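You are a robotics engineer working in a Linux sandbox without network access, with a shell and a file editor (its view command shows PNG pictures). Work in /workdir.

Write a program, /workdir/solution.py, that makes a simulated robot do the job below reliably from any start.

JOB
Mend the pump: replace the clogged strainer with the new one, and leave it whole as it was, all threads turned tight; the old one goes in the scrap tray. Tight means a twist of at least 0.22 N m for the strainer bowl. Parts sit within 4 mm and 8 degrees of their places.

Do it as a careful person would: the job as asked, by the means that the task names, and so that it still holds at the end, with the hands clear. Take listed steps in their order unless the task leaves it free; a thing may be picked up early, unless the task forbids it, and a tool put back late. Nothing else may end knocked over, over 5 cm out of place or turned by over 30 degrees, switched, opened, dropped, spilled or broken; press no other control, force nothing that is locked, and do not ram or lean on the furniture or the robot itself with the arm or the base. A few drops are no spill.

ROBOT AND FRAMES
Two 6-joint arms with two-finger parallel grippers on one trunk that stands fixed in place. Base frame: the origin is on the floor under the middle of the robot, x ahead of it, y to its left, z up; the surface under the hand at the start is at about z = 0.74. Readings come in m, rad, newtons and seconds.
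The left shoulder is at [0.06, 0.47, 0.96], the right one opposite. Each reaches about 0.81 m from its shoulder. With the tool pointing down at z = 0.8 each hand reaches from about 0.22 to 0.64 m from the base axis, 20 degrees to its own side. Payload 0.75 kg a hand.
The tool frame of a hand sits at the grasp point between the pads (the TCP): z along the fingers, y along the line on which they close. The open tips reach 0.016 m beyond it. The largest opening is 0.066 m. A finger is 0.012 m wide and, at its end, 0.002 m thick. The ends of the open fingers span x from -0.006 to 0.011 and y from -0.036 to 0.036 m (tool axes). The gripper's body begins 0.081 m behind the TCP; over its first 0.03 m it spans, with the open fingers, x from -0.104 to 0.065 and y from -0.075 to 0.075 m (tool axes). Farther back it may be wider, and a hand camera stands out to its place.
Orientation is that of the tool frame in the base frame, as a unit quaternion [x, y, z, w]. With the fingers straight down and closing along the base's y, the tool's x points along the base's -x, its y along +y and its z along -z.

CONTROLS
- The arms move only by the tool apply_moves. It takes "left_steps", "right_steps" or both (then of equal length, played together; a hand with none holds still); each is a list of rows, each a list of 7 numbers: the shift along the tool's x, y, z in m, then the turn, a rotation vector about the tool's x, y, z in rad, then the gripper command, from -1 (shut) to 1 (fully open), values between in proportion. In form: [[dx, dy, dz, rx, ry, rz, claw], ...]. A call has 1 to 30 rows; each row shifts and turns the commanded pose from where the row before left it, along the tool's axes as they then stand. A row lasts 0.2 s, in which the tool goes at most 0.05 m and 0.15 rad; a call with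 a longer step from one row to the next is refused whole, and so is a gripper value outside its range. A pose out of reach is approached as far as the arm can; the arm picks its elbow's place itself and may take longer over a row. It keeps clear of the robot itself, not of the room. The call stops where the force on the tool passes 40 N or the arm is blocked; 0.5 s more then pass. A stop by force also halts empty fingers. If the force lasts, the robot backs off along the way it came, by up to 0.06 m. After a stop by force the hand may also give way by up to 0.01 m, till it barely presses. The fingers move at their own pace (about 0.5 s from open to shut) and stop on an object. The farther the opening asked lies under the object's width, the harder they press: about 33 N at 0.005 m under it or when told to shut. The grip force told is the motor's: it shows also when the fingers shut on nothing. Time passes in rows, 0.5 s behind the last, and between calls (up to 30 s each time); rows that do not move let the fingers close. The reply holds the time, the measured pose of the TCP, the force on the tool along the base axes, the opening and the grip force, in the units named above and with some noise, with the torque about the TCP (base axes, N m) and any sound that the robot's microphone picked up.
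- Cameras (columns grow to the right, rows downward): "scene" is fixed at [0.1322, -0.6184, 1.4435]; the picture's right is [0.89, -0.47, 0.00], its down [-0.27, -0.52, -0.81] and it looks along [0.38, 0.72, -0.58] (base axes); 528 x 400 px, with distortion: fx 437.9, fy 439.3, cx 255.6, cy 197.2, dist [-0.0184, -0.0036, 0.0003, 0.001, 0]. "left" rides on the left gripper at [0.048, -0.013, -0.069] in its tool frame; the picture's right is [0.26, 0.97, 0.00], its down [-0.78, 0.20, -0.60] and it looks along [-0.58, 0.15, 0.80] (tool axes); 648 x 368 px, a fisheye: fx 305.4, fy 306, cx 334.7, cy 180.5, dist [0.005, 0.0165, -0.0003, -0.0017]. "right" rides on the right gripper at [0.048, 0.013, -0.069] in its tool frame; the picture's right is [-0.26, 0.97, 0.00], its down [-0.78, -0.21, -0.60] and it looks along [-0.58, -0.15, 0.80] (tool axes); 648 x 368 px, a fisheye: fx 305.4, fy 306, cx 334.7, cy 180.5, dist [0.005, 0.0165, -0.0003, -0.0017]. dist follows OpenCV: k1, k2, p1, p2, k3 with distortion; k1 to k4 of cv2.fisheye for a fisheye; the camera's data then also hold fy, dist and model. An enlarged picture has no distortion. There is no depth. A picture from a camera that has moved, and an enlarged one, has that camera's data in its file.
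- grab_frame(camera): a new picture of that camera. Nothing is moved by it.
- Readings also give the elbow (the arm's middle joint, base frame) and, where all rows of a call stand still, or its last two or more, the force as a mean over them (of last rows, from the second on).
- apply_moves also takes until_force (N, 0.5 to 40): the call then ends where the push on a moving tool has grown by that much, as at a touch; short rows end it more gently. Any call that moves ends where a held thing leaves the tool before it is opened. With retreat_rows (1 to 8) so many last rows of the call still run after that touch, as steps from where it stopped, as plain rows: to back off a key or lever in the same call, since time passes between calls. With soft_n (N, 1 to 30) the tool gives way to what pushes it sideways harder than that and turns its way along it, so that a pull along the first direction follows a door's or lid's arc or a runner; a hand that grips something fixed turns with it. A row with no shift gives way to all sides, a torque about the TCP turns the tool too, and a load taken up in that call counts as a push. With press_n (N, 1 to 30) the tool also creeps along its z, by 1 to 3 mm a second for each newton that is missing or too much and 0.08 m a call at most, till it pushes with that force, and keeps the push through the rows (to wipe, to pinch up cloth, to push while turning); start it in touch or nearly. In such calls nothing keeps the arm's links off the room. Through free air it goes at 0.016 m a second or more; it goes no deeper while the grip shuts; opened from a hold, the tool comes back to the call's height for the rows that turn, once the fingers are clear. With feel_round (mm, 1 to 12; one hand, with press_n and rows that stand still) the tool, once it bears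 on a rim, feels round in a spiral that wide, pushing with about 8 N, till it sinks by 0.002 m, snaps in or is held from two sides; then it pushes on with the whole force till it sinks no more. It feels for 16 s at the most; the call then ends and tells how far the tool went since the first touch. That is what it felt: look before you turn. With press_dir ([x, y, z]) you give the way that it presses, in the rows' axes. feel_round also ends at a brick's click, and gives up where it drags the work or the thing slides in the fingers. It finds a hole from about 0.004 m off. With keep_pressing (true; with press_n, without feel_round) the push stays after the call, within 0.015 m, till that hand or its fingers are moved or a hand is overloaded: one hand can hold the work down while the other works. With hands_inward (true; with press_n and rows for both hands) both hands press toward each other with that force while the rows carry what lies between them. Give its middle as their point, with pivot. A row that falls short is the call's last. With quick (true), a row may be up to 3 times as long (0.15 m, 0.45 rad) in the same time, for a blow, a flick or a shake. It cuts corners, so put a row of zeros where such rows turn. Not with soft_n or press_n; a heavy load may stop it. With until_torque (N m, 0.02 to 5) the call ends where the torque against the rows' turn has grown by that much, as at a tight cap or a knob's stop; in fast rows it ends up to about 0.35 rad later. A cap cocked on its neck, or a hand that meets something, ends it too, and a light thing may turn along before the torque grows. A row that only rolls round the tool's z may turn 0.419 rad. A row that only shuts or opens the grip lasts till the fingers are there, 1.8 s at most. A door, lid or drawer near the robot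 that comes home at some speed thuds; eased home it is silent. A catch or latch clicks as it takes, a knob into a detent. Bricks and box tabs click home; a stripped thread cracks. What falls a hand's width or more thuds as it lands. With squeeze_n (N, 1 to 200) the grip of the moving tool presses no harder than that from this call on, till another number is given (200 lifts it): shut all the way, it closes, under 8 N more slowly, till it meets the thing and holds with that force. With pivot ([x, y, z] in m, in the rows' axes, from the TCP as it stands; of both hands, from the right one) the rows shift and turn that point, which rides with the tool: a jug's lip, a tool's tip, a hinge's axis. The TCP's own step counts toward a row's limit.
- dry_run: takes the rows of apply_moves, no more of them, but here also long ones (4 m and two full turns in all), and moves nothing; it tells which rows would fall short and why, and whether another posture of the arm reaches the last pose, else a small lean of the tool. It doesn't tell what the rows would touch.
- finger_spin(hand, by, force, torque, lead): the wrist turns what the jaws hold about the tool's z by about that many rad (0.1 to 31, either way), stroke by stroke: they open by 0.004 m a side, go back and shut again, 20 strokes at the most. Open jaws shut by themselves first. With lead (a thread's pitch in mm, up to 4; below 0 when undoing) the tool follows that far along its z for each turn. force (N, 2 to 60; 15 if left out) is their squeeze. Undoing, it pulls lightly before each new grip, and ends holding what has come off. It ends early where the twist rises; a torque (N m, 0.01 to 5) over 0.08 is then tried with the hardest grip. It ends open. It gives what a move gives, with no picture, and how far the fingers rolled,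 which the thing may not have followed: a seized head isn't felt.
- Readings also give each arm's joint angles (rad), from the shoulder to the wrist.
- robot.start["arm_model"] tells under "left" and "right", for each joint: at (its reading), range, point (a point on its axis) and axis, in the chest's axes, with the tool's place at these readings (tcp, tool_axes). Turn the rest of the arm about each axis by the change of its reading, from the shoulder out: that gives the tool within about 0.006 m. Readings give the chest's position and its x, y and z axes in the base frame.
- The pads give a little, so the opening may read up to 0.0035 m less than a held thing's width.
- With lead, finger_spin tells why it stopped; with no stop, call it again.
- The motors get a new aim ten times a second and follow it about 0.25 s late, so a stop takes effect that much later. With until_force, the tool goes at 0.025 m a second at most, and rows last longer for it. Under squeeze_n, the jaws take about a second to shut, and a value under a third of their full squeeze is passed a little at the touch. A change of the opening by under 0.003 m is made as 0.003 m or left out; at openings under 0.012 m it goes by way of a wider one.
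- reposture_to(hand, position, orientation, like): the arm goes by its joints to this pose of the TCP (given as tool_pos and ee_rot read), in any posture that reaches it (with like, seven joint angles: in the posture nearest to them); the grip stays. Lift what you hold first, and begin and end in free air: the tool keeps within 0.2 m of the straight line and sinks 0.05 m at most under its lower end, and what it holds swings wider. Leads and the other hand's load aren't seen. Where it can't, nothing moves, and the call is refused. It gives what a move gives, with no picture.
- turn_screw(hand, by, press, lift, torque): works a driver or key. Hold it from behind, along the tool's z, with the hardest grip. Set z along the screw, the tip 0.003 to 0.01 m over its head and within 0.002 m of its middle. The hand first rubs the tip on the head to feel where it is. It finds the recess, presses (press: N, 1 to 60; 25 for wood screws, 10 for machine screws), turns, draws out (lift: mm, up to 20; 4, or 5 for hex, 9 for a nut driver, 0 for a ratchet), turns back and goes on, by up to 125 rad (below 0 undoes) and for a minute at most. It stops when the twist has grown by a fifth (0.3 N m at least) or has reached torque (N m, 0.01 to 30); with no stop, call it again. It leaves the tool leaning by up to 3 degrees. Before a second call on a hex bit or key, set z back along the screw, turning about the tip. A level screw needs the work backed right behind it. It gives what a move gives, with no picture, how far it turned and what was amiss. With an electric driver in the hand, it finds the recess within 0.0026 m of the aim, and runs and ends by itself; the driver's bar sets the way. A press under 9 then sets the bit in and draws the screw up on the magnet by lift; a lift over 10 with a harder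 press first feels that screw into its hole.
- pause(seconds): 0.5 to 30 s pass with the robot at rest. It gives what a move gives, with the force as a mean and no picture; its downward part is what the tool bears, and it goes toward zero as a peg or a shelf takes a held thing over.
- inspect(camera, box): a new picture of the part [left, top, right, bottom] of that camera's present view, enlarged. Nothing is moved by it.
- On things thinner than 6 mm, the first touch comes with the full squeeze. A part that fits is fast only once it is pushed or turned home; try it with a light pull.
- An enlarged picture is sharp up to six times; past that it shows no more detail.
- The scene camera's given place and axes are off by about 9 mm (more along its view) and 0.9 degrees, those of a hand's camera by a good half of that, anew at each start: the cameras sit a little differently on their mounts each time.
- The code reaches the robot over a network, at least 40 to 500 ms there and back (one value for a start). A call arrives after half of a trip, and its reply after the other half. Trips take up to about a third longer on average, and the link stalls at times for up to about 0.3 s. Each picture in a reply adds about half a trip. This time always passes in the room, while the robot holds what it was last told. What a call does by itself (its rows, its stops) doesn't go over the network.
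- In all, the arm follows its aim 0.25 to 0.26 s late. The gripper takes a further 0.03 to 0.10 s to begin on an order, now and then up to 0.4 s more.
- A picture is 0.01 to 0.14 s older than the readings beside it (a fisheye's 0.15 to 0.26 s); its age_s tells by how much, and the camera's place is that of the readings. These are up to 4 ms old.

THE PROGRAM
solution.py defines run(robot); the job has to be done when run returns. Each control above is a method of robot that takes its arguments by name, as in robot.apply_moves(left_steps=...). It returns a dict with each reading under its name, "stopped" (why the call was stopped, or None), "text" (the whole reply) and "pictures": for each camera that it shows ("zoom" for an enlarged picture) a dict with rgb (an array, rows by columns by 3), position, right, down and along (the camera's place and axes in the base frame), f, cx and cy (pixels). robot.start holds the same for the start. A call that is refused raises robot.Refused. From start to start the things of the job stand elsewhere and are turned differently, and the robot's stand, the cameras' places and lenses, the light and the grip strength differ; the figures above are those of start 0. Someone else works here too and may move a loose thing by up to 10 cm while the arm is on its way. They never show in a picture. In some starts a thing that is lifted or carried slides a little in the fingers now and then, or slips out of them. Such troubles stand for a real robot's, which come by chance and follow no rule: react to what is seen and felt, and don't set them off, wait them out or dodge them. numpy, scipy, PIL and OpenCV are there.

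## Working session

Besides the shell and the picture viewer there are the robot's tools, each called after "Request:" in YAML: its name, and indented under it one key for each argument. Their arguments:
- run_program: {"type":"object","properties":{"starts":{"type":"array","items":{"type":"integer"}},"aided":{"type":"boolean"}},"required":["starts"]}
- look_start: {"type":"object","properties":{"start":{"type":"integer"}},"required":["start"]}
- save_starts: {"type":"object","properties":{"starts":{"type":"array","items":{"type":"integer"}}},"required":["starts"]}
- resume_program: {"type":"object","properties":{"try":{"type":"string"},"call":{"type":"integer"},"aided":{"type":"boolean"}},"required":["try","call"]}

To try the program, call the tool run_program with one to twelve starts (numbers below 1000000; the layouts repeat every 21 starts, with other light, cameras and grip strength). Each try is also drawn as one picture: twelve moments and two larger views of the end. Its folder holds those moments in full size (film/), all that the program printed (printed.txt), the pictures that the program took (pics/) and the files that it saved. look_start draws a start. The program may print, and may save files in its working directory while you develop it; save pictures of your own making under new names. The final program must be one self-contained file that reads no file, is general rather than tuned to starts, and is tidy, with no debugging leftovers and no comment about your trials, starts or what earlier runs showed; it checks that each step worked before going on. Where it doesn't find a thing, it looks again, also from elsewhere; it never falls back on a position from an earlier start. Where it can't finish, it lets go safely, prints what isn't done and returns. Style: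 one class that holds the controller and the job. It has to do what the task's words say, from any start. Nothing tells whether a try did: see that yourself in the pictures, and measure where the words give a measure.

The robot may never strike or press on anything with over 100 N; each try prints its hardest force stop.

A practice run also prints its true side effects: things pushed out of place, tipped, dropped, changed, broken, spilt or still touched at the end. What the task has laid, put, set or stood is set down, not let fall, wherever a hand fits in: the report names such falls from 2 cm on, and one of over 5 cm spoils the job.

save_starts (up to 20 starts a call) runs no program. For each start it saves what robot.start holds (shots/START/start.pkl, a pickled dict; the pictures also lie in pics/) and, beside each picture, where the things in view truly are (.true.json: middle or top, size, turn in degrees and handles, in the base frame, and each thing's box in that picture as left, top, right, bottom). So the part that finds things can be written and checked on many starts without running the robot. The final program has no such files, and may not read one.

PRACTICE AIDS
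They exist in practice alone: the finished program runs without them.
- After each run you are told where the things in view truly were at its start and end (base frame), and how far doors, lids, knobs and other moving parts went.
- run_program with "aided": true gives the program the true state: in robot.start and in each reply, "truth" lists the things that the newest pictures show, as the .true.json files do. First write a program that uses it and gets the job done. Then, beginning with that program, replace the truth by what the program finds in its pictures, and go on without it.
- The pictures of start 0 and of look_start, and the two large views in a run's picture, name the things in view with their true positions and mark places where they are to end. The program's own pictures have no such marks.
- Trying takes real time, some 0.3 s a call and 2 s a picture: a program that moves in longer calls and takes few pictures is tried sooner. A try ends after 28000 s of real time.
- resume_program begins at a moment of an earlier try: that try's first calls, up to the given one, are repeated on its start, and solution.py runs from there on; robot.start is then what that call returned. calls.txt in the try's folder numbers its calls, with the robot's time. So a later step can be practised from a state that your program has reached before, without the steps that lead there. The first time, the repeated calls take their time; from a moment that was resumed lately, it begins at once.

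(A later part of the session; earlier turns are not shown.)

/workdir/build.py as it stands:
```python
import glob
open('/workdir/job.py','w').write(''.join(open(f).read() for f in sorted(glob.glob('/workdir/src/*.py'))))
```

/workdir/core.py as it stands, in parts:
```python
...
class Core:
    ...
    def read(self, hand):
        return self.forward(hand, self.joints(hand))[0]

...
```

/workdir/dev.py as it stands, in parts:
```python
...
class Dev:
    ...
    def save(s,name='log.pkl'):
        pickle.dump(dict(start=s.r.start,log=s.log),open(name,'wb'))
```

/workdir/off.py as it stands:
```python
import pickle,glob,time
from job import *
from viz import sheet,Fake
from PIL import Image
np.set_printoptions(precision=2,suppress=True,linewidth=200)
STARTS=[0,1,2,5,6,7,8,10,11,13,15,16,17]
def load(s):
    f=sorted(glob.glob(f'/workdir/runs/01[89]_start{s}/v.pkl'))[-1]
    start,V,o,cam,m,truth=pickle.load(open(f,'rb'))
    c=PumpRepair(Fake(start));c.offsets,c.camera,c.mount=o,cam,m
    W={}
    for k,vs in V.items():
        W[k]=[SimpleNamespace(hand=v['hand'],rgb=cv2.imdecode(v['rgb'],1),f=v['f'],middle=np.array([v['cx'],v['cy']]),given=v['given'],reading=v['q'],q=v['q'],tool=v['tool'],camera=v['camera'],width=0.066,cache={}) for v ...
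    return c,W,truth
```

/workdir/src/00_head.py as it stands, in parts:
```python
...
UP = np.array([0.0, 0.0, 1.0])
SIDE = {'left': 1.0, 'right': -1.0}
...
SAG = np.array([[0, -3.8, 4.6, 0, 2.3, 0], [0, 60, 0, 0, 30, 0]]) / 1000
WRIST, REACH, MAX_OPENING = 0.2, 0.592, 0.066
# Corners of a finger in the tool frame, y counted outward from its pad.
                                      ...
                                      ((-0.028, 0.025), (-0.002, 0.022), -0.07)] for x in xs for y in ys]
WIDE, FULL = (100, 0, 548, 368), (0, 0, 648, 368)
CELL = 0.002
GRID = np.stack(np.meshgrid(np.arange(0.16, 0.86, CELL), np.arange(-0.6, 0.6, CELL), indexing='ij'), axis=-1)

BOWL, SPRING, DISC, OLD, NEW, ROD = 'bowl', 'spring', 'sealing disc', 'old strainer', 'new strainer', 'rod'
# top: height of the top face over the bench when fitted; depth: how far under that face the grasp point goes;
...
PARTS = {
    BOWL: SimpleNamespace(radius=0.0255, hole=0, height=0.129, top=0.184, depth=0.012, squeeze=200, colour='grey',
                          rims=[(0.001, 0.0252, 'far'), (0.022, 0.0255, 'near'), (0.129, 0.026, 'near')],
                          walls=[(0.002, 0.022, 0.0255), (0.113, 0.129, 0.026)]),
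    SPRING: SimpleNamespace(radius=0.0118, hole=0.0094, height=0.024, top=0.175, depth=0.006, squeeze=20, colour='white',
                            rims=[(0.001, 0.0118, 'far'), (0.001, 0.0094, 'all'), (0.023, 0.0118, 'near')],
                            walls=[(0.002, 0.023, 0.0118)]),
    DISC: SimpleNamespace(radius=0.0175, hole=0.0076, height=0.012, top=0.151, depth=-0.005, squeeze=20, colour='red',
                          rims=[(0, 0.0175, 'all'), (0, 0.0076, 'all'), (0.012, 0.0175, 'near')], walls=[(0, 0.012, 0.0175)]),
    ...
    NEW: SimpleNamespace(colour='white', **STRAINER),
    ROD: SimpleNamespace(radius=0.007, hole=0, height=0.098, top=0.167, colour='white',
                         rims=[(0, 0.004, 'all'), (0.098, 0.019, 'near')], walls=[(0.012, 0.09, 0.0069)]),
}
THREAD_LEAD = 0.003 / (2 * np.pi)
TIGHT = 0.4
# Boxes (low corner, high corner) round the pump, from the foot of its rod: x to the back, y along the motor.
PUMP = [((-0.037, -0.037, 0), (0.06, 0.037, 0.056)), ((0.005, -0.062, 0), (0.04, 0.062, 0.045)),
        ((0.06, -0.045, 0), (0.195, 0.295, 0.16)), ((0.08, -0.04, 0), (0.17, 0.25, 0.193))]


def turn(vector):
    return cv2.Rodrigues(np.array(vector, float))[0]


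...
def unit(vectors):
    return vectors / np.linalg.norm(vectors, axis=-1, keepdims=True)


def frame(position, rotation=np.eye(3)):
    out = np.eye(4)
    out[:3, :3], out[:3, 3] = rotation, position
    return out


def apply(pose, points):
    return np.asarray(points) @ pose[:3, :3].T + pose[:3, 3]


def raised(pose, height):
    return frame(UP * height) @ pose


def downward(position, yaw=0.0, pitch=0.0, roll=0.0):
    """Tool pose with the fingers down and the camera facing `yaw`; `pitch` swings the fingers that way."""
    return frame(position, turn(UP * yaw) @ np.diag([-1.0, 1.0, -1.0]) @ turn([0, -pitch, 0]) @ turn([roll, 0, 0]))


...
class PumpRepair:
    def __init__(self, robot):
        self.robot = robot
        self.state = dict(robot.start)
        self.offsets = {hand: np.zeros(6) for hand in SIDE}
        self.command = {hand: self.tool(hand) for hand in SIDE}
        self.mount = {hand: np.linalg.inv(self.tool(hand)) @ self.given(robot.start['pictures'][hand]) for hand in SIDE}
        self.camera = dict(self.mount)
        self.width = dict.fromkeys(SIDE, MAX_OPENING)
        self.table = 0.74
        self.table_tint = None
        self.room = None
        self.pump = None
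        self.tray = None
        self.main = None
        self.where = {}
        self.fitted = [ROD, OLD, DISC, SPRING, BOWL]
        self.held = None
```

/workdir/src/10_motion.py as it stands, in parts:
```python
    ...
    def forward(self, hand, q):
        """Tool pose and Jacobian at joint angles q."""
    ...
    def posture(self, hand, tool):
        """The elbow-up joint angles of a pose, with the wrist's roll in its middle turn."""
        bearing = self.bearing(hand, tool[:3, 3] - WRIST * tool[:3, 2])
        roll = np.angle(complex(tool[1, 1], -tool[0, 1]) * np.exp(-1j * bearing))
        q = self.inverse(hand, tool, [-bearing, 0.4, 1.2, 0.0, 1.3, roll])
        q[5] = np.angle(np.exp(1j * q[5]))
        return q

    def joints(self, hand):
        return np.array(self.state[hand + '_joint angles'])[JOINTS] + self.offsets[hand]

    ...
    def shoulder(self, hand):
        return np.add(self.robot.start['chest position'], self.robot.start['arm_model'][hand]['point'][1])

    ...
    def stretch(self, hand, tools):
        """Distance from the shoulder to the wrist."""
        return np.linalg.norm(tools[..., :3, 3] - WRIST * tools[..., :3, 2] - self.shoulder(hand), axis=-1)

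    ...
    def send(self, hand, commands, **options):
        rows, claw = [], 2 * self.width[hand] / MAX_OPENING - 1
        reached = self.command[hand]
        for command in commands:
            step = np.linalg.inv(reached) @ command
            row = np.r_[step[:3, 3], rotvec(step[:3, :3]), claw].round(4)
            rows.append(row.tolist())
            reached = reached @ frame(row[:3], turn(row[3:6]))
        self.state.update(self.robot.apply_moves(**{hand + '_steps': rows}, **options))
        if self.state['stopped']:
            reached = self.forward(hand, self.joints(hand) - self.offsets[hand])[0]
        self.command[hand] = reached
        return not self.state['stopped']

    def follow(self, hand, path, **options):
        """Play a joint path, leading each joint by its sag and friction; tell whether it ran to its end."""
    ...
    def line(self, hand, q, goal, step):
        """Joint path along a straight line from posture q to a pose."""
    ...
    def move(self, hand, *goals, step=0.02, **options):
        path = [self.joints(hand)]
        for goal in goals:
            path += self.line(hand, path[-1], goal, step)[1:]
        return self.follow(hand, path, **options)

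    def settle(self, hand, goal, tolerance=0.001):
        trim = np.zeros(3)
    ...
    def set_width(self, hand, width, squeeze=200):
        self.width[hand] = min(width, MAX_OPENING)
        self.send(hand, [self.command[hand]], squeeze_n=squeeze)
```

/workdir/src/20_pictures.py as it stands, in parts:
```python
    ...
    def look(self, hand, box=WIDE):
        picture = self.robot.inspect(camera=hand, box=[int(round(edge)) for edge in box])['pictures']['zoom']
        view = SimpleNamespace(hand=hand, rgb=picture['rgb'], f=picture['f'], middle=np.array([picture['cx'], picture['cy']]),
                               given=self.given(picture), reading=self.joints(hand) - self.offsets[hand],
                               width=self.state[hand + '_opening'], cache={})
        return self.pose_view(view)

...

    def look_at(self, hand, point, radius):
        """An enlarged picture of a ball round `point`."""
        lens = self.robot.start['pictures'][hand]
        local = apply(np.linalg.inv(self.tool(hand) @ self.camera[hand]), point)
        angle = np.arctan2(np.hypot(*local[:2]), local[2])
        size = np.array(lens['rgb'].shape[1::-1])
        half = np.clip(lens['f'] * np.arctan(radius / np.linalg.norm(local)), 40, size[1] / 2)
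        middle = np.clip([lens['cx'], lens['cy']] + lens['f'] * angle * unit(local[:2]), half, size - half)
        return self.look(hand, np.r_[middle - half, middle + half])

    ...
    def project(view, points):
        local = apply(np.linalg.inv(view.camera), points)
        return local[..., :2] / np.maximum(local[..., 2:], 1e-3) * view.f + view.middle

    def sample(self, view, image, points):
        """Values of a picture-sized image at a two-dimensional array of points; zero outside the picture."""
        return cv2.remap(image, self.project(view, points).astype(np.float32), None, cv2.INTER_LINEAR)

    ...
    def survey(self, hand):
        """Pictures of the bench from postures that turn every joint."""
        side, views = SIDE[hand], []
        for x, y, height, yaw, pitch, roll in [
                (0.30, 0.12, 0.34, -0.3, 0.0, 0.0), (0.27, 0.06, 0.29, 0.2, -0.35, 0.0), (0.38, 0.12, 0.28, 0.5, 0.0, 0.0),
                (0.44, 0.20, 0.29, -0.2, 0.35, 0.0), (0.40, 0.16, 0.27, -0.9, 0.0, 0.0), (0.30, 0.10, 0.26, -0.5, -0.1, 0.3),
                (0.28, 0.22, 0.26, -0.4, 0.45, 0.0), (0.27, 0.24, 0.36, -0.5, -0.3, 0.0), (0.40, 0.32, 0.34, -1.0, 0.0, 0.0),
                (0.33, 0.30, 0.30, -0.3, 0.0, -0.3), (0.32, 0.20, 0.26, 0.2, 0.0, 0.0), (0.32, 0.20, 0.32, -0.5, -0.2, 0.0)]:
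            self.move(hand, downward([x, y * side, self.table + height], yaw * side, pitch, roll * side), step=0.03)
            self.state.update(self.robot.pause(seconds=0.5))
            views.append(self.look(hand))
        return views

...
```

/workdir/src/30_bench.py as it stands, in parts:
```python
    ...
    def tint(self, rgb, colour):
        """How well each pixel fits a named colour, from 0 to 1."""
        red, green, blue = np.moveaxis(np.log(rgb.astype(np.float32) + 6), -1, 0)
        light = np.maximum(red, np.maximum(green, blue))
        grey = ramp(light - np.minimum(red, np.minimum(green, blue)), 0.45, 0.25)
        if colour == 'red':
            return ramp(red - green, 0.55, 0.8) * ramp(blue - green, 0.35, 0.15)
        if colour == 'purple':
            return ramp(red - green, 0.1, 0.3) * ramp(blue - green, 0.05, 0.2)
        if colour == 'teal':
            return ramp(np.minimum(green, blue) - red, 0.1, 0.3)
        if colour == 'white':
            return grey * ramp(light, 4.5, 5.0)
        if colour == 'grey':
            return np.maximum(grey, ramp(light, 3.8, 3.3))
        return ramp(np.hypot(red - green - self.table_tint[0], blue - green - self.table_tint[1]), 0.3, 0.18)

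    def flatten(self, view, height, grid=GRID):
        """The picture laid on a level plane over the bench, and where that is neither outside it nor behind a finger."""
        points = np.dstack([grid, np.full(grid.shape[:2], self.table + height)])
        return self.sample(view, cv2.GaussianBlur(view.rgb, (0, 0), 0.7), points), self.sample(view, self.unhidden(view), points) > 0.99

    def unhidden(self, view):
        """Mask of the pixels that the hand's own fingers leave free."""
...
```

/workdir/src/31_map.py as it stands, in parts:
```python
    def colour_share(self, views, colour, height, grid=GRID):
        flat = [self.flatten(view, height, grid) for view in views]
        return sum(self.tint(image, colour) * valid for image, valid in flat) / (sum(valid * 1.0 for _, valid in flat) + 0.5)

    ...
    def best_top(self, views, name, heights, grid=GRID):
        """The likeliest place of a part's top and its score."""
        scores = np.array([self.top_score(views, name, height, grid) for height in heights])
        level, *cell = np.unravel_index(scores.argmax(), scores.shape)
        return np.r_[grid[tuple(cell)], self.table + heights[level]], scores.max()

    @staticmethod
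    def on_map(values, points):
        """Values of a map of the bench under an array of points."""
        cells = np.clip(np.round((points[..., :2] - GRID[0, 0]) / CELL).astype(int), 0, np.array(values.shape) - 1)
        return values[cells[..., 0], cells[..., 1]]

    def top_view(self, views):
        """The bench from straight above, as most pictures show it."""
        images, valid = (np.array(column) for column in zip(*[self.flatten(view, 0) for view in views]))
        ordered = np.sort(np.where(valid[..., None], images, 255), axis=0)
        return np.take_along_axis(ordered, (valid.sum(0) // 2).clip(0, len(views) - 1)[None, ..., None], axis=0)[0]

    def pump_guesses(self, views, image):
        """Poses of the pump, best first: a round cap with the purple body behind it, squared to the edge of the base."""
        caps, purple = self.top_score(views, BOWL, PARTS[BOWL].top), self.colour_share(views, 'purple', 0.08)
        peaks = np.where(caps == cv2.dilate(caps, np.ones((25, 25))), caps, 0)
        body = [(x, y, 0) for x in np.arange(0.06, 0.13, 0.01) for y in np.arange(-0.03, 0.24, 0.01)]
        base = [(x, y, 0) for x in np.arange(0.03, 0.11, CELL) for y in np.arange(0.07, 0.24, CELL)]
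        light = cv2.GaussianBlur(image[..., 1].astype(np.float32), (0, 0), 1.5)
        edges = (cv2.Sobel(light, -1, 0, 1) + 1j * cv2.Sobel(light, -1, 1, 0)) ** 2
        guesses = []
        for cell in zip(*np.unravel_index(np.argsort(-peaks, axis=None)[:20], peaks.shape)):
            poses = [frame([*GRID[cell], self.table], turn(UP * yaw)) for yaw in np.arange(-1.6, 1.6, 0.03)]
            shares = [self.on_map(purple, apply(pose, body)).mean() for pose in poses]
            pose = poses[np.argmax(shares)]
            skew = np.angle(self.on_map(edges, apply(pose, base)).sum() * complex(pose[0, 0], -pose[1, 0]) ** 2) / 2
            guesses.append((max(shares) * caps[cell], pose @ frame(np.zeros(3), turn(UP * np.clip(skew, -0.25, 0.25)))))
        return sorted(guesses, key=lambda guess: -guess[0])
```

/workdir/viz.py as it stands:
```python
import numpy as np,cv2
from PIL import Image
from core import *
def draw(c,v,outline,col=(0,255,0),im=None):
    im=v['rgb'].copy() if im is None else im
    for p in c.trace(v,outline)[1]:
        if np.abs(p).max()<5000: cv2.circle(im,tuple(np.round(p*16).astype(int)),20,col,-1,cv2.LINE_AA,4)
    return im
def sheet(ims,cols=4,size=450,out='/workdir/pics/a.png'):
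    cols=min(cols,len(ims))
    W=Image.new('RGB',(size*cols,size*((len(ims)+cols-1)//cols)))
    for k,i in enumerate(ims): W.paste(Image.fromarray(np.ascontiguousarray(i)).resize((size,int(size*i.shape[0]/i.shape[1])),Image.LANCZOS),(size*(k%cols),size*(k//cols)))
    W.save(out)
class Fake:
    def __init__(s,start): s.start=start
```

View /workdir/pics/a.png

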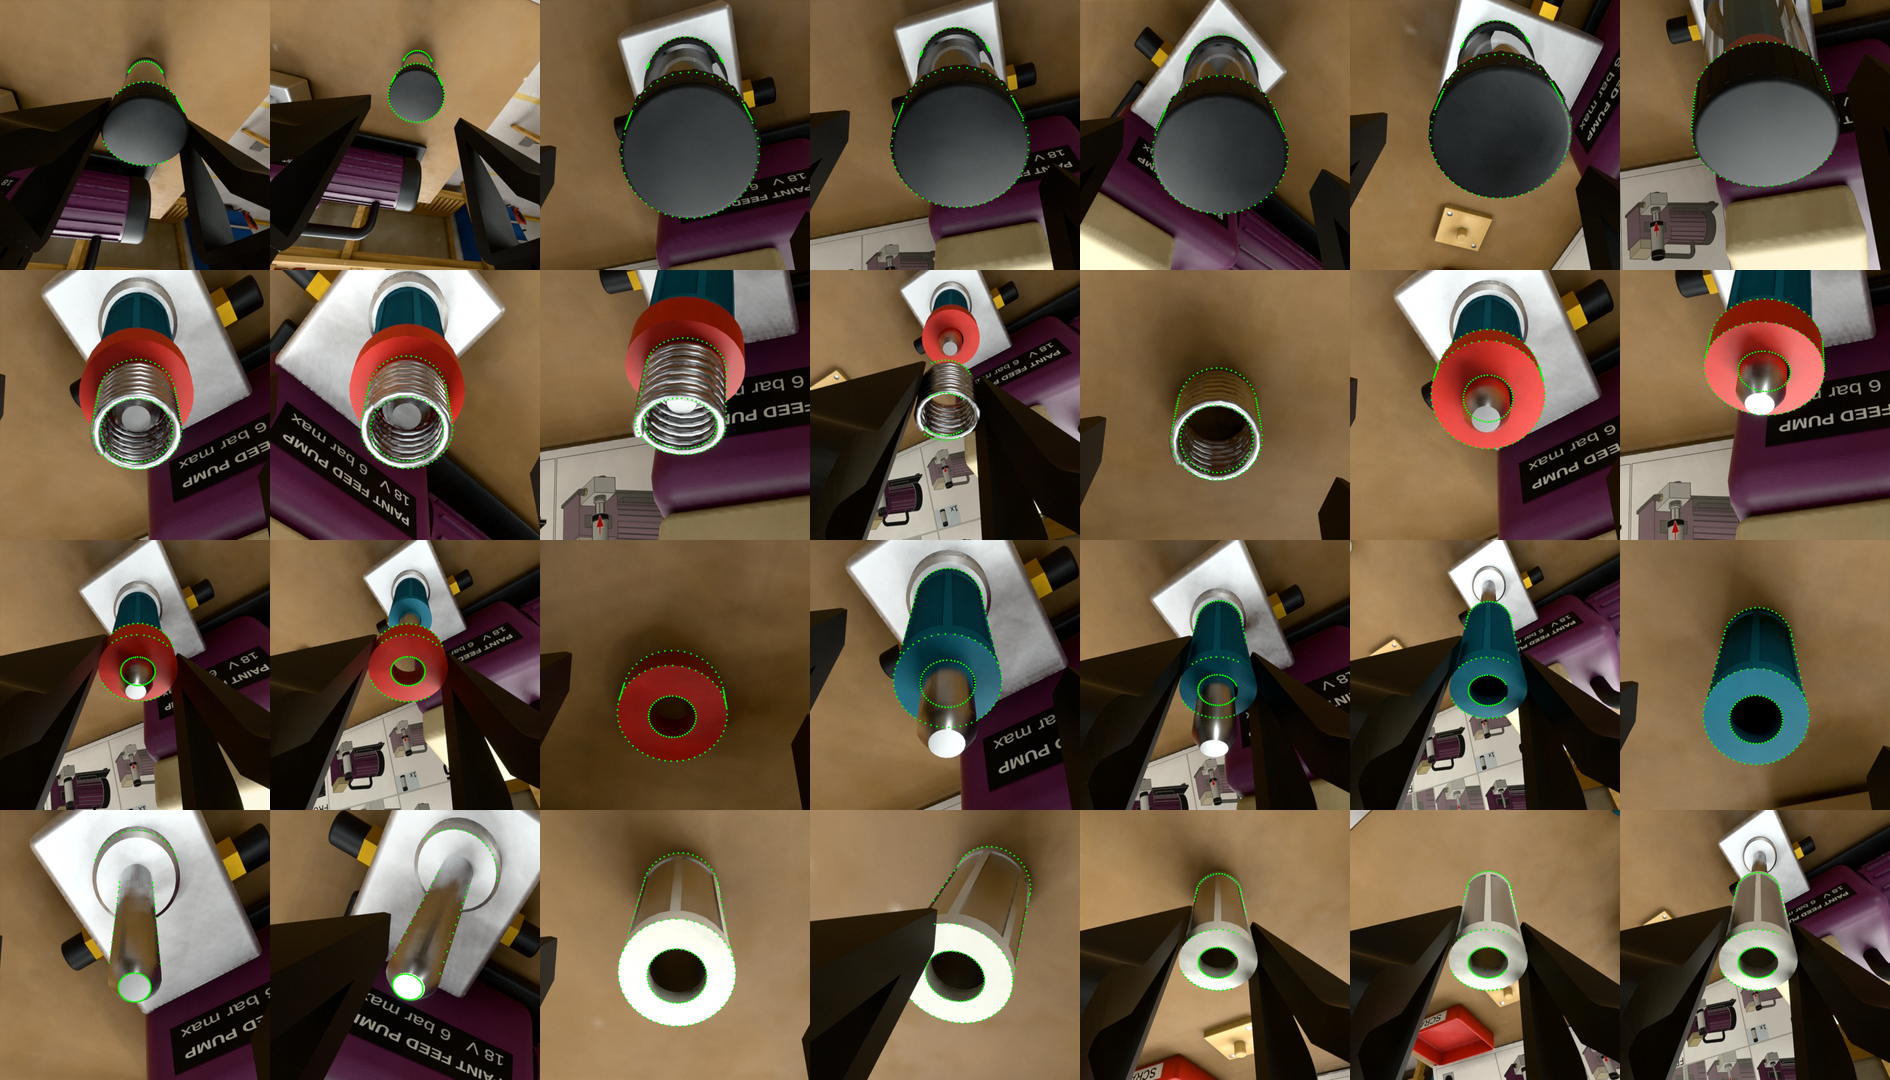

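```bash
cd /workdir && python3 - <<'E'
p='src/00_head.py';s=open(p).read()
s=s.replace("""WIDE, FULL = (100, 0, 548, 368), (0, 0, 648, 368)
""","""# Balls (x, y, z, radius) that enclose a finger and the rest of the hand.
FINGER_BALLS = [(0.002, 0.002, 0.01, 0.007), (0.002, 0.005, -0.01, 0.013), (0.001, 0.008, -0.032, 0.02), (0, 0.01, -0.056, 0.025)]
HAND_BALLS = [(0, y, -0.1, 0.028) for y in (-0.054, -0.018, 0.018, 0.054)] + [
    (-0.078, 0, -0.115, 0.037), (-0.04, 0, -0.115, 0.036), (0.056, 0, -0.085, 0.028), (0, 0, -0.15, 0.045), (0, 0, -0.2, 0.05)]
PITCHES = np.arange(0, 0.95, 0.15)
WIDE = (100, 0, 548, 368)
""")
s=s.replace("WRIST, REACH, MAX_OPENING = 0.2, 0.592, 0.066","LINK, WRIST, REACH, MAX_OPENING = 0.303, 0.2, 0.59, 0.066")
s=s.replace("BOWL, SPRING, DISC, OLD, NEW, ROD = 'bowl', 'spring', 'sealing disc', 'old strainer', 'new strainer', 'rod'","BOWL, SPRING, DISC, OLD, NEW = 'bowl', 'spring', 'sealing disc', 'old strainer', 'new strainer'")
i=s.index("    ROD: Simple");j=s.index("}\nTHREAD")
s=s[:i]+s[j:]
s=s.replace("depth=-0.005","depth=-0.006")
s=s.replace("THREAD_LEAD = 0.003 / (2 * np.pi)\n","ROD_TOP, THREAD_LENGTH, THREAD_LEAD = 0.167, 0.009, 0.003 / (2 * np.pi)\n")
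s=s.replace("""((0.08, -0.04, 0), (0.17, 0.25, 0.193))]
""","""((0.08, -0.04, 0), (0.17, 0.25, 0.193))]
# The leaflet leans back from this foot by this angle, beside the pump.
LEAFLET_FOOT, LEAFLET_LEAN, LEAFLET = (0.168, -0.05, 0), 0.52, ((0, -0.43, 0), (0.1, 0, 0.31))
PLATFORM = ((-0.3, -0.6, 0), (0.2, 0.6, 0.86))
TRAY_FLOOR, TRAY_RIM, PEG_BOARD = 0.004, 0.03, 0.008
""")
s=s.replace("self.fitted = [ROD, OLD, DISC, SPRING, BOWL]","self.fitted = [OLD, DISC, SPRING, BOWL]")
s=s.replace("""        self.room = None
""","""        self.bare = None
""")
s=s.replace("""        self.held = None
""","""        self.held = None
        self.busy = None
""")
s=s.replace('''def downward(''','''def spun(pose, angle):
    return pose @ frame(np.zeros(3), turn(UP * angle))


def downward(''')
open(p,'w').write(s)

p='src/10_motion.py';s=open(p).read()
s=s.replace("""        q[5] = np.angle(np.exp(1j * q[5]))
        return q
""","""        if q[4] < 0:
            q[3:] = q[3] + np.pi, -q[4], q[5] + np.pi
        return np.angle(np.exp(1j * q))
""")
s=s.replace("the elbow-up","the elbow-up")
s=s.replace("""        self.command[hand] = reached
        return not self.state['stopped']
""","""        self.command[hand] = reached
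        self.check_grip()
        return not self.state['stopped']
""")
s=s.replace("""        for goal in goals:
            path += self.line(hand, path[-1], goal, step)[1:]
        return self.follow(hand, path, **options)
""","""        for goal in goals:
            path += self.line(hand, path[-1], goal, step)[1:]
        if not self.follow(hand, path, **options) and not options:
            raise RuntimeError(f"the {hand} hand was stopped: {self.state['stopped']}")
""")
open(p,'w').write(s)

p='src/20_pictures.py';s=open(p).read()
i=s.index("    def look_at(");j=s.index("    @staticmethod\n    def project")
s=s[:i]+'''    def look_at(self, hand, name, pose, margin):
        """An enlarged picture of a part and a margin round it."""
        lens, part = self.robot.start['pictures'][hand], PARTS[name]
        ends = apply(np.linalg.inv(self.tool(hand) @ self.camera[hand]) @ pose, [(0, 0, 0), (0, 0, -part.height)])
        pixels = [lens['cx'], lens['cy']] + lens['f'] * np.arccos(unit(ends)[:, 2:]) * unit(ends[:, :2])
        radii = lens['f'] * (part.radius + margin) / np.linalg.norm(ends, axis=1, keepdims=True)
        low, high, size = (pixels - radii).min(0), (pixels + radii).max(0), np.array(lens['rgb'].shape[1::-1])
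        half = np.clip((high - low).max() / 2, 40, size[1] / 2)
        middle = np.clip((low + high) / 2, half, size - half)
        return self.look(hand, np.r_[middle - half, middle + half])

'''+s[j:]
s=s.replace("""        picture = self.robot.inspect(""","""        self.state.update(self.robot.pause(seconds=0.5))
        self.check_grip()
        picture = self.robot.inspect(""")
s=s.replace("""            self.state.update(self.robot.pause(seconds=0.5))
            views.append""","""            views.append""")
s=s.replace("width=self.state[hand + '_opening'], cache={})","width=self.state[hand + '_opening'], load=self.load(hand), cache={})")
s=s.replace("""        side, views = SIDE[hand], []
""","""        side, views = SIDE[hand], []
        self.set_width(hand, 0.004)
""")
open(p,'w').write(s)

p='src/30_bench.py';s=open(p).read()
s=s.replace('''        return self.sample(view, cv2.GaussianBlur(view.rgb, (0, 0), 0.7), points), self.sample(view, self.unhidden(view), points) > 0.99
''','''        free = self.unhidden(view).copy()
        for *centre, radius in view.load:
            centre = apply(view.tool, centre)
            size = 1.4 * radius * view.f / np.linalg.norm(centre - view.camera[:3, 3])
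            cv2.circle(free, self.project(view, centre).clip(-9000, 9000).astype(int).tolist(), int(size), 0, -1)
        return self.sample(view, cv2.GaussianBlur(view.rgb, (0, 0), 0.7), points), self.sample(view, free, points) > 0.99
''').replace("neither outside it nor behind a finger","neither outside it nor hidden by the hand")
open(p,'w').write(s)
p='src/31_map.py';s=open(p).read()
s=s.replace("pose @ frame(np.zeros(3), turn(UP * np.clip(skew, -0.25, 0.25)))))\n        return sorted(guesses, key=lambda guess: -guess[0])","spun(pose, np.clip(skew, -0.25, 0.25))))\n        return [pose for _, pose in sorted(guesses, key=lambda guess: -guess[0])]")
s+='''    def map_bare(self, image):
        """Mark the bench's bare cells: of its colour, free of edges, and joined to the strip in front of the pump."""
        front = apply(self.pump, [(x, y, 0) for x in np.arange(-0.14, -0.06, 0.01) for y in np.arange(-0.1, 0.1, 0.01)])
        front = front[front[:, 0] > PLATFORM[1][0]]
        red, green, blue = (self.on_map(channel, front) for channel in np.moveaxis(np.log(image + 6.0), -1, 0))
        self.table_tint = np.median(red - green), np.median(blue - green)
        light = cv2.GaussianBlur(np.log(image[..., 1] + 6.0), (0, 0), 1.0)
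        smooth = np.hypot(cv2.Sobel(light, -1, 0, 1), cv2.Sobel(light, -1, 1, 0)) < 0.3
        labels = cv2.connectedComponents((smooth & (self.tint(image, 'bench') > 0.5)).astype(np.uint8), connectivity=4)[1]
        self.bare = labels == 1 + np.bincount(self.on_map(labels, front), minlength=2)[1:].argmax()

    def map_tray(self, views):
        """Mark the tray's cells: the largest patch that is red both at the height of its floor and at that of its rim."""
        red = np.minimum(*[self.colour_share(views, 'red', height) for height in (TRAY_FLOOR, TRAY_RIM)]) > 0.4
        labels = cv2.connectedComponents(cv2.morphologyEx(red.astype(np.uint8), cv2.MORPH_CLOSE, np.ones((5, 5))))[1]
        tray = labels == 1 + np.bincount(labels.ravel(), minlength=2)[1:].argmax()
        if self.room(tray).max() < 0.04:
            return False
        self.tray = tray
        return True

    @staticmethod
    def room(cells):
        return cv2.distanceTransform(np.pad(cells, 1).astype(np.uint8), cv2.DIST_L2, 5)[1:-1, 1:-1] * CELL

    @staticmethod
    def patch(point, reach, cell):
        span = np.arange(-reach, reach + cell / 2, cell)
        return np.stack(np.meshgrid(point[0] + span, point[1] + span, indexing='ij'), axis=-1)

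'''
open(p,'w').write(s)
p='off.py';s=open(p).read()
s=s.replace("width=0.066,cache","width=0.066,load=[],cache")
open(p,'w').write(s)
E
cat > src/50_plan.py <<'E'
    # ---- planning

    def obstacles(self, without=None):
        """Boxes (pose, low corner, high corner) round all that stands on the bench but one part."""
        boxes = [(np.eye(4), *PLATFORM)]
        if self.pump is not None:
            boxes += [(self.pump, *box) for box in PUMP]
            boxes.append((self.pump @ frame(LEAFLET_FOOT, turn([0, LEAFLET_LEAN, 0])), *LEAFLET))
            if without not in self.fitted:
                radius = max([0.008] + [PARTS[name].radius for name in self.fitted])
                top = max([ROD_TOP] + [PARTS[name].top for name in self.fitted])
                boxes.append((self.pump, (-radius, -radius, 0), (radius, radius, top)))
        if self.tray is not None:
            middle, size, angle = cv2.minAreaRect(GRID[self.tray].astype(np.float32))
            corner = np.array([*size, 2 * TRAY_RIM]) / 2
            boxes.append((spun(frame([*middle, self.table]), np.radians(angle)), -corner, corner))
        for name, pose in self.where.items():
            if name != without:
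                part = PARTS[name]
                boxes.append((pose, (-part.radius, -part.radius, -part.height), (part.radius, part.radius, 0)))
        return boxes

    def load(self, hand):
        """Balls, in the tool frame, that enclose what a hand holds."""
        if not self.held or self.held.hand != hand:
            return []
        part = PARTS[self.held.name]
        return [(*apply(self.held.grip, UP * -depth), part.radius) for depth in np.linspace(0, max(part.height - part.radius, 0), 7)]

    def forearm(self, hand, tools):
        """The wrist and the direction from it to the elbow."""
        wrist = tools[..., :3, 3] - WRIST * tools[..., :3, 2]
        half = (self.shoulder(hand) - wrist) / 2
        rise = np.sqrt(np.maximum(LINK ** 2 - (half ** 2).sum(-1, keepdims=True), 0))
        return wrist, unit(half + rise * unit(np.cross(half, np.cross(UP, half))))

    def clearance(self, hand, tools, width, boxes, load=()):
        """The smallest gap that the hand, its load and the forearm leave, for an array of tool poses."""
        balls = np.array([(x, side * (width / 2 + y), z, r) for x, y, z, r in FINGER_BALLS for side in (1, -1)] + HAND_BALLS + list(load))
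        wrist, direction = self.forearm(hand, tools)
        centres = np.concatenate([balls[:, :3] @ tools[..., :3, :3].swapaxes(-1, -2) + tools[..., None, :3, 3],
                                  wrist[..., None, :] + np.arange(1, 5)[:, None] * 0.06 * direction[..., None, :]], axis=-2)
        radii = np.r_[balls[:, 3], [0.045] * 4]
        gaps = centres[..., 2] - self.table - radii + np.where(np.arange(len(radii)) < 4, 0.02, 0.005)
        for pose, low, high in boxes:
            local = apply(np.linalg.inv(pose), centres)
            gaps = np.minimum(gaps, np.linalg.norm(local - np.clip(local, low, high), axis=-1) - radii)
        return gaps.min(-1)

    def stance(self, hand, pose, grip, name=None, veer=0.0):
        """The roomiest tool pose that has the frame `grip` at `pose`, turned about the axis of that; None if all are cramped."""
        tools = np.array([spun(pose, yaw) @ np.linalg.inv(grip) for yaw in np.arange(36) * np.pi / 18])
        swept = np.array([tools, raised(tools, 0.045), tools @ frame(UP * -0.045)]) if name else tools[None]
        wrist, direction = self.forearm(hand, swept)
        bend = np.arccos(-(direction * swept[..., :3, 2]).sum(-1))
        heading = (tools[:, 1, 1] - 1j * tools[:, 0, 1]) / ((wrist[0] - self.shoulder(hand)) @ [1, 1j, 0])
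        gap = self.clearance(hand, swept, self.opening(name), self.obstacles(name)).min(0)
        usable = ((self.stretch(hand, swept) < REACH) & (bend > 0.35) & (bend < 2.1)).all(0) & (abs(np.angle(heading)) < 2.3) & (gap > 0.008)
        score = np.minimum(gap, 0.025) - 0.004 * abs(np.angle(heading * np.exp(-1j * veer)))
        return tools[np.where(usable, score, -1).argmax()] if usable.any() else None

    @staticmethod
    def opening(name):
        return min(2 * PARTS[name].radius + 0.024, MAX_OPENING) if name else MAX_OPENING

    @staticmethod
    def grip_frame(name, pitch):
        """Where a part lies in the tool frame when it is taken with the fingers that far from its axis."""
        return np.linalg.inv(downward(UP * -PARTS[name].depth, 0.0, pitch))

    def holds(self, name, poses):
        """The hands and pitches with which a part can be taken or put at one of some poses, the simplest first."""
        for pitch in PITCHES:
            for hand in sorted(SIDE, key=lambda hand: hand != self.main):
                if any(self.stance(hand, pose, self.grip_frame(name, pitch), name) is not None for pose in poses):
                    yield hand, pitch

    def free_spot(self, name, holds):
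        """A bare place on the bench, well away from other parts, where a part can stand and be reached in all of some holds."""
        part, bare = PARTS[name], self.bare & ~self.tray
        cells, room = GRID[::8, ::8].reshape(-1, 2), self.room(bare)[::8, ::8].ravel()
        others = [self.pump] + [pose for other, pose in self.where.items() if other != name]
        apart = np.min([np.linalg.norm(cells - pose[:2, 3], axis=1) for pose in others], axis=0)
        score = np.minimum(room, 0.07) + np.minimum(apart, 0.11) - 0.03 * np.linalg.norm(cells - self.pump[:2, 3], axis=1)
        if name not in (OLD, NEW):
            score += 0.1 * SIDE[self.main] * cells[:, 1]
        usable = (room > part.radius + 0.022) & (apart > 0.055)
        for hand, pitch in holds:
            usable &= np.linalg.norm(cells - self.shoulder(hand)[:2], axis=1) < REACH + WRIST * np.sin(pitch)
        for cell in cells[usable][np.argsort(-score[usable])]:
            pose = frame([*cell, self.table + part.height])
            if all(self.stance(hand, pose, self.grip_frame(name, pitch), name) is not None for hand, pitch in holds):
                return pose
        return None

    def tray_spots(self):
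        """Poses of the old strainer standing in the tray, from its middle outward."""
        cells, room = GRID[::4, ::4].reshape(-1, 2), self.room(self.tray)[::4, ::4].ravel()
        return [frame([*cells[i], self.table + TRAY_FLOOR + PARTS[OLD].height]) for i in np.argsort(-room)[:(room > 0.034).sum()]]

    def within_reach(self, hand, tool, margin=0.0):
        """A tool pose drawn level toward the shoulder as far as the arm's length demands."""
        away = tool[:3, 3] - WRIST * tool[:3, 2] - self.shoulder(hand)
        excess = np.hypot(*away[:2]) - np.sqrt(max((REACH - margin) ** 2 - away[2] ** 2, 0.01))
        return frame(-max(excess, 0) * unit(away * [1, 1, 0])) @ tool

    def route(self, hand, start, goal):
        """A joint path from a posture to a pose that passes over everything on the bench."""
        here, boxes, width, load = self.forward(hand, start)[0], self.obstacles(), self.width[hand], self.load(hand)
        if load:
            width = 2 * PARTS[self.held.name].radius
        ends = self.clearance(hand, np.array([here, goal]), width, boxes, load)
        best, best_gap = None, -np.inf
        for height in min(here[2, 3], goal[2, 3]) + np.arange(0, 0.33, 0.04):
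            for margin in (0.0, 0.07, 0.14):
                vias = [self.within_reach(hand, raised(tool, max(height - tool[2, 3], 0)), margin) for tool in (here, goal)]
                corners = [start] + [self.posture(hand, tool) for tool in (*vias, goal)]
                if max(q[4] for q in corners[1:3]) > 2.15:
                    continue
                path = [start]
                for a, b in zip(corners, corners[1:]):
                    count = int(abs(b - a) @ [20, 20, 16, 9, 9, 9]) + 1
                    path += list(np.linspace(a, b, count + 1)[1:])
                tools = np.array([self.forward(hand, q)[0] for q in path])
                wanted = np.min([0.035 + 0 * tools[:, 0, 0]] + [end - 0.003 + 0.15 * np.linalg.norm((tools - tool)[:, :2, 3], axis=1)
                                                                for end, tool in zip(ends, (here, goal))], axis=0)
                gaps = self.clearance(hand, tools, width, boxes, load)
                if (gaps >= wanted).all():
                    return path
                if gaps[gaps < wanted].min() > best_gap:
                    best, best_gap = path, gaps[gaps < wanted].min()
        if best_gap < min(0.004, *ends - 0.003):
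            raise RuntimeError(f'the {hand} hand finds no clear way')
        return best

    def travel(self, hand, goal):
        """Go to a pose by a clear way, after sending the other arm home."""
        if self.busy not in (None, hand):
            self.go_home(self.busy)
        self.busy = hand
        if not self.follow(hand, self.route(hand, self.joints(hand), goal)):
            raise RuntimeError(f"the {hand} hand was stopped: {self.state['stopped']}")

    def go_home(self, hand):
        self.travel(hand, downward([0.26, 0.47 * SIDE[hand], self.table + 0.36]))
        self.busy = None

E
cat > src/60_job.py <<'E'
    def check_grip(self):
        pass
E
python3 build.py; cat > t7.py <<'E'
from off import *
import sys
ims=[]
for s in STARTS:
    c,W,t=load(s);V=W['left']+W['right']
    im=c.top_view(V);c.pump=c.pump_guesses(V,im)[0];c.map_bare(im);ok=c.map_tray(V)
    top,sc=c.best_top(V,NEW,[.07,.078]);c.where[NEW]=frame(top)
    pickle.dump((c.pump,c.bare,c.tray,c.where,c.table_tint,im),open(f'/tmp/map{s}.pkl','wb'))
    middle,size,a=cv2.minAreaRect(GRID[c.tray].astype(np.float32))
    print(s,ok,(np.array(middle)-t['scrap tray']['centre'][:2])*1e3,np.array(size)*1e3,c.room(c.tray).max(),len(c.tray_spots()))
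    o=im.copy();o[c.bare]=o[c.bare]//2+np.array([0,90,0],np.uint8);o[c.tray]=(255,0,255)
    ims.append(o[::-1,::-1])
W_=Image.new('RGB',(1800,1400))
for k,i in enumerate(ims[:12]): W_.paste(Image.fromarray(np.ascontiguousarray(i)),(600*(k%3),350*(k//3)))
W_.resize((1350,1050)).save('pics/a.png')
E
python3 t7.py
```

```text
0 True [-5.07 -0.07] [133.09 110.78] 0.052787602 37
1 True [-5.58 -0.26] [111.85 132.  ] 0.05472559 41
2 True [-1.74  0.27] [110.53 132.04] 0.053544194 38
5 True [ 2.66 -1.22] [133.06 109.91] 0.0543938 43
6 True [8.22 0.37] [110.7  133.29] 0.052331794 38
7 True [1.08 6.26] [116.27 135.01] 0.050331794 34
8 True [-4.44  2.8 ] [120.93 131.07] 0.060725592 51
10 True [ 2.93 -3.09] [110.18 136.46] 0.050356593 33
11 True [-7.43  2.47] [130.52 109.85] 0.054331794 40
13 True [0.92 3.38] [109.89 135.2 ] 0.05472559 42
15 True [0.1  1.63] [110.88 132.23] 0.05472559 42
16 True [-2.34 -0.59] [132.45 111.43] 0.055525593 45
17 True [6.29 1.35] [112.23 131.92] 0.049544197 32
```

View /workdir/pics/a.png

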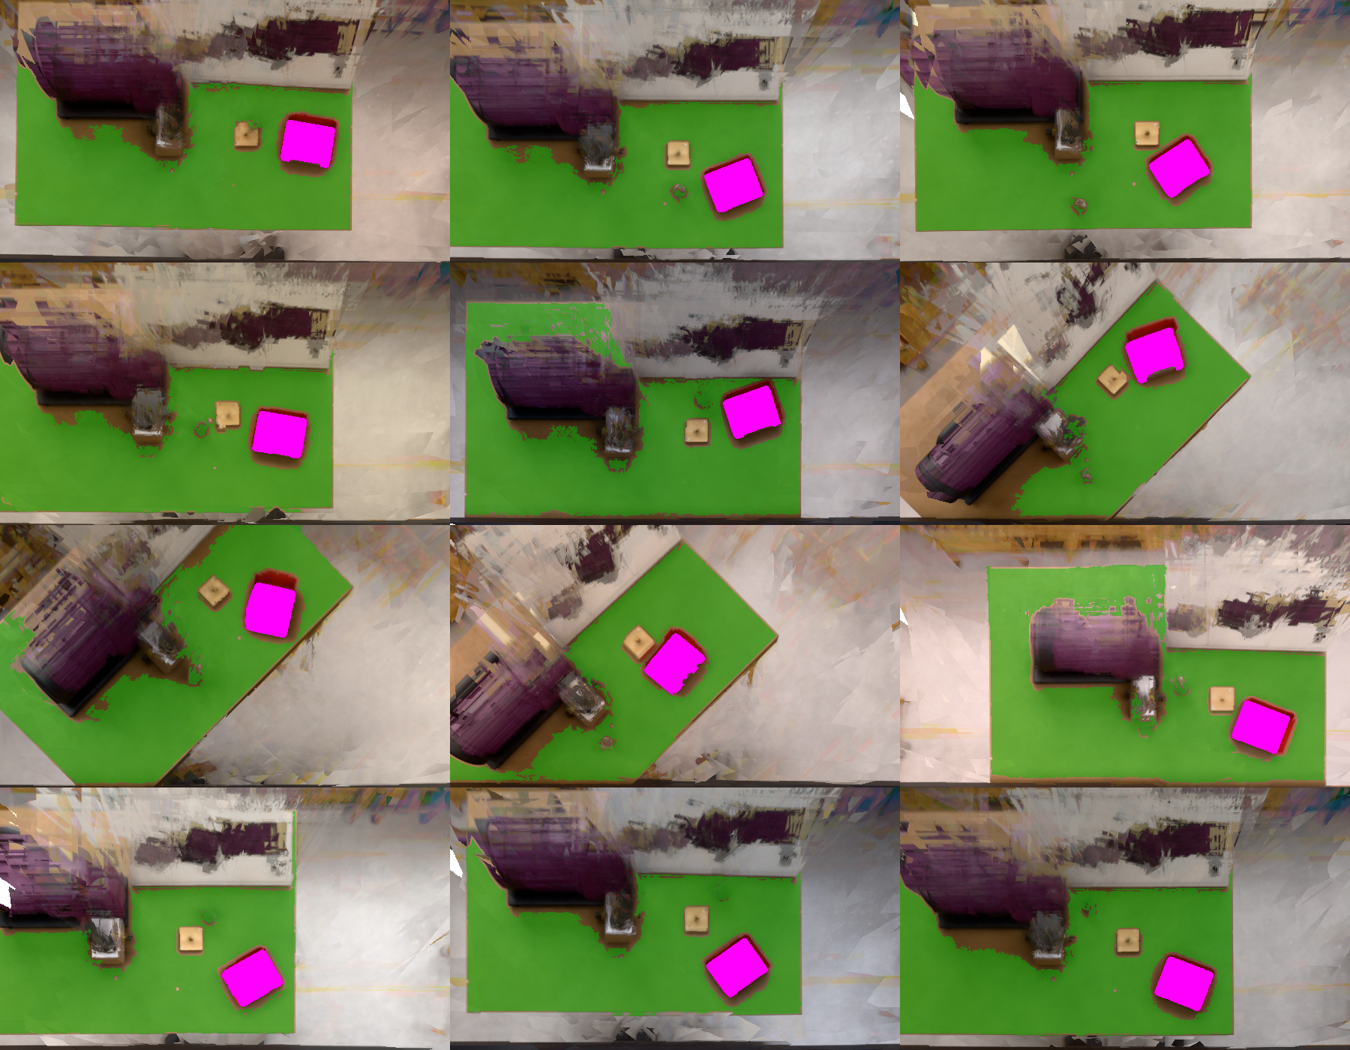

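```bash
cd /workdir && python3 - <<'E'
p='src/31_map.py';s=open(p).read()
s=s.replace("cv2.Sobel(light, -1, 1, 0)) < 0.3","cv2.Sobel(light, -1, 1, 0)) < 0.45")
s=s.replace("""        self.bare = labels == 1 + np.bincount(self.on_map(labels, front), minlength=2)[1:].argmax()
""","""        bare = labels == 1 + np.bincount(self.on_map(labels, front), minlength=2)[1:].argmax()
        self.bare = cv2.morphologyEx(bare.astype(np.uint8), cv2.MORPH_CLOSE, np.ones((13, 13))) > 0
""")
open(p,'w').write(s)
p='src/30_bench.py';s=open(p).read()
s=s.replace("self.table_tint[1]), 0.3, 0.18)","self.table_tint[1]), 0.36, 0.22)")
open(p,'w').write(s)
E
python3 build.py; python3 t7.py >/dev/null; cp pics/a.png pics/b.png; cat > t8.py <<'E'
from off import *
import sys
ims=[]
for s in STARTS:
    c,W,t=load(s)
    c.pump,c.bare,c.tray,c.where,c.table_tint,im=pickle.load(open(f'/tmp/map{s}.pkl','rb'))
    c.main=min(SIDE,key=lambda h:np.linalg.norm(c.shoulder(h)-c.pump[:3,3]));plain=(c.main,0.0)
    o=im.copy();o[c.bare]=o[c.bare]//2+np.array([0,90,0],np.uint8)
    def mark(p,txt):
        q=((p[:2,3]-GRID[0,0])/CELL)[::-1].astype(int).tolist();cv2.circle(o,q,8,dict(b=(0,0,0),s=(255,255,255),d=(255,0,0),o=(0,200,255),n=(255,255,0))[txt],-1)
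    t0=time.time();out=[s,c.main]
    def gap(name,pose,hold):
        tl=c.stance(hold[0],pose,c.grip_frame(name,hold[1]),name);q=c.posture(hold[0],tl)
        return round(1e3*c.clearance(hold[0],tl,c.opening(name),c.obstacles(name))),q[3:].round(1)
    for name,k in ((BOWL,'b'),(SPRING,'s'),(DISC,'d')):
        c.fitted.remove(name);sp=c.free_spot(name,[plain]);c.where[name]=sp;mark(sp,k);out+=[k,gap(name,sp,plain)[0]]
    c.fitted.remove(OLD)
    for name,k,poses in ((OLD,'o',c.tray_spots()),(NEW,'n',[c.where[NEW]])):
        for hold in c.holds(name,poses):
            if hold==plain: out+=[k,'direct'];break
            sp=c.free_spot(name,[plain,hold])
            if sp is not None: mark(sp,k);out+=[k,hold[0],round(hold[1],2),gap(name,sp,hold),gap(name,poses[0],hold) if k=='n' else ''];break
            out+=['nospot']
        else: out+=[k,'FAIL']
    mark(c.where[NEW],'n')
    print(*out,round(time.time()-t0,1))
    ims.append(o[::-1,::-1])
W_=Image.new('RGB',(1800,1750))
for k,i in enumerate(ims): W_.paste(Image.fromarray(np.ascontiguousarray(i)),(600*(k%3),350*(k//3)))
W_.resize((1260,1225)).save('pics/a.png')
E
python3 t8.py
```

```text
0 left b 98 s 16 d 21 o right 0.0 (43, array([-0. ,  1.4, -0. ]))  n right 0.15 (29, array([ 0. ,  1.2, -0.1])) (60, array([ 0. ,  1.2, -0. ])) 0.2
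1 left b 48 s 13 d 16 o right 0.0 (20, array([-0. ,  1.4, -1.2]))  n direct 0.1
2 left b 40 s 17 d 10 o right 0.0 (39, array([-0. ,  1.3, -0.1]))  n direct 0.1
5 left b 46 s 13 d 21 o right 0.0 (20, array([-0. ,  1.4, -1.2]))  n direct 0.1
6 left b 48 s 8 d 16 o right 0.0 (27, array([-0. ,  1.4, -0.8]))  n right 0.15 (11, array([-0. ,  1.2,  0.2])) (33, array([-0. ,  1.1,  0. ])) 0.2
7 left b 26 s 21 d 21 o right 0.45 (25, array([ 0.4,  0.9, -1. ]))  n direct 0.6
8 left b 29 s 18 d 11 o right 0.3 (55, array([-0. ,  1. ,  0.1]))  n direct 0.7
10 left b 28 s 9 d 21 o left 0.15 (31, array([ 0. ,  0.9, -0. ]))  n direct 0.2
11 right b 70 s 21 d 19 o direct n right 0.3 (13, array([ 0.4,  0.9, -1.5])) (9, array([ 0.3,  1. , -1.9])) 0.1
13 left b 20 s 13 d 15 o right 0.0 (20, array([-0. ,  1.3, -1.3]))  n left 0.3 (26, array([-0.4,  0.6,  1.2])) (64, array([-0. ,  1. ,  0.1])) 0.2
15 left b 40 s 13 d 21 o right 0.0 (41, array([-0. ,  1.4, -0. ]))  n right 0.3 (28, array([ 0. ,  1. , -0.1])) (56, array([-0. ,  1. ,  0.1])) 0.2
16 left b 46 s 13 d 21 o right 0.0 (55, array([0. , 1.4, 0. ]))  n left 0.6 (27, array([ 1.3,  0.5, -2.2])) (14, array([-0.6,  1.2,  1.6])) 0.2
17 left b 58 s 16 d 12 o right 0.45 (54, array([-0. ,  0.7,  0. ]))  n left 0.15 (25, array([-0. ,  0.8,  0.3])) (35, array([ 0. ,  1.2, -0.1])) 0.6
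```

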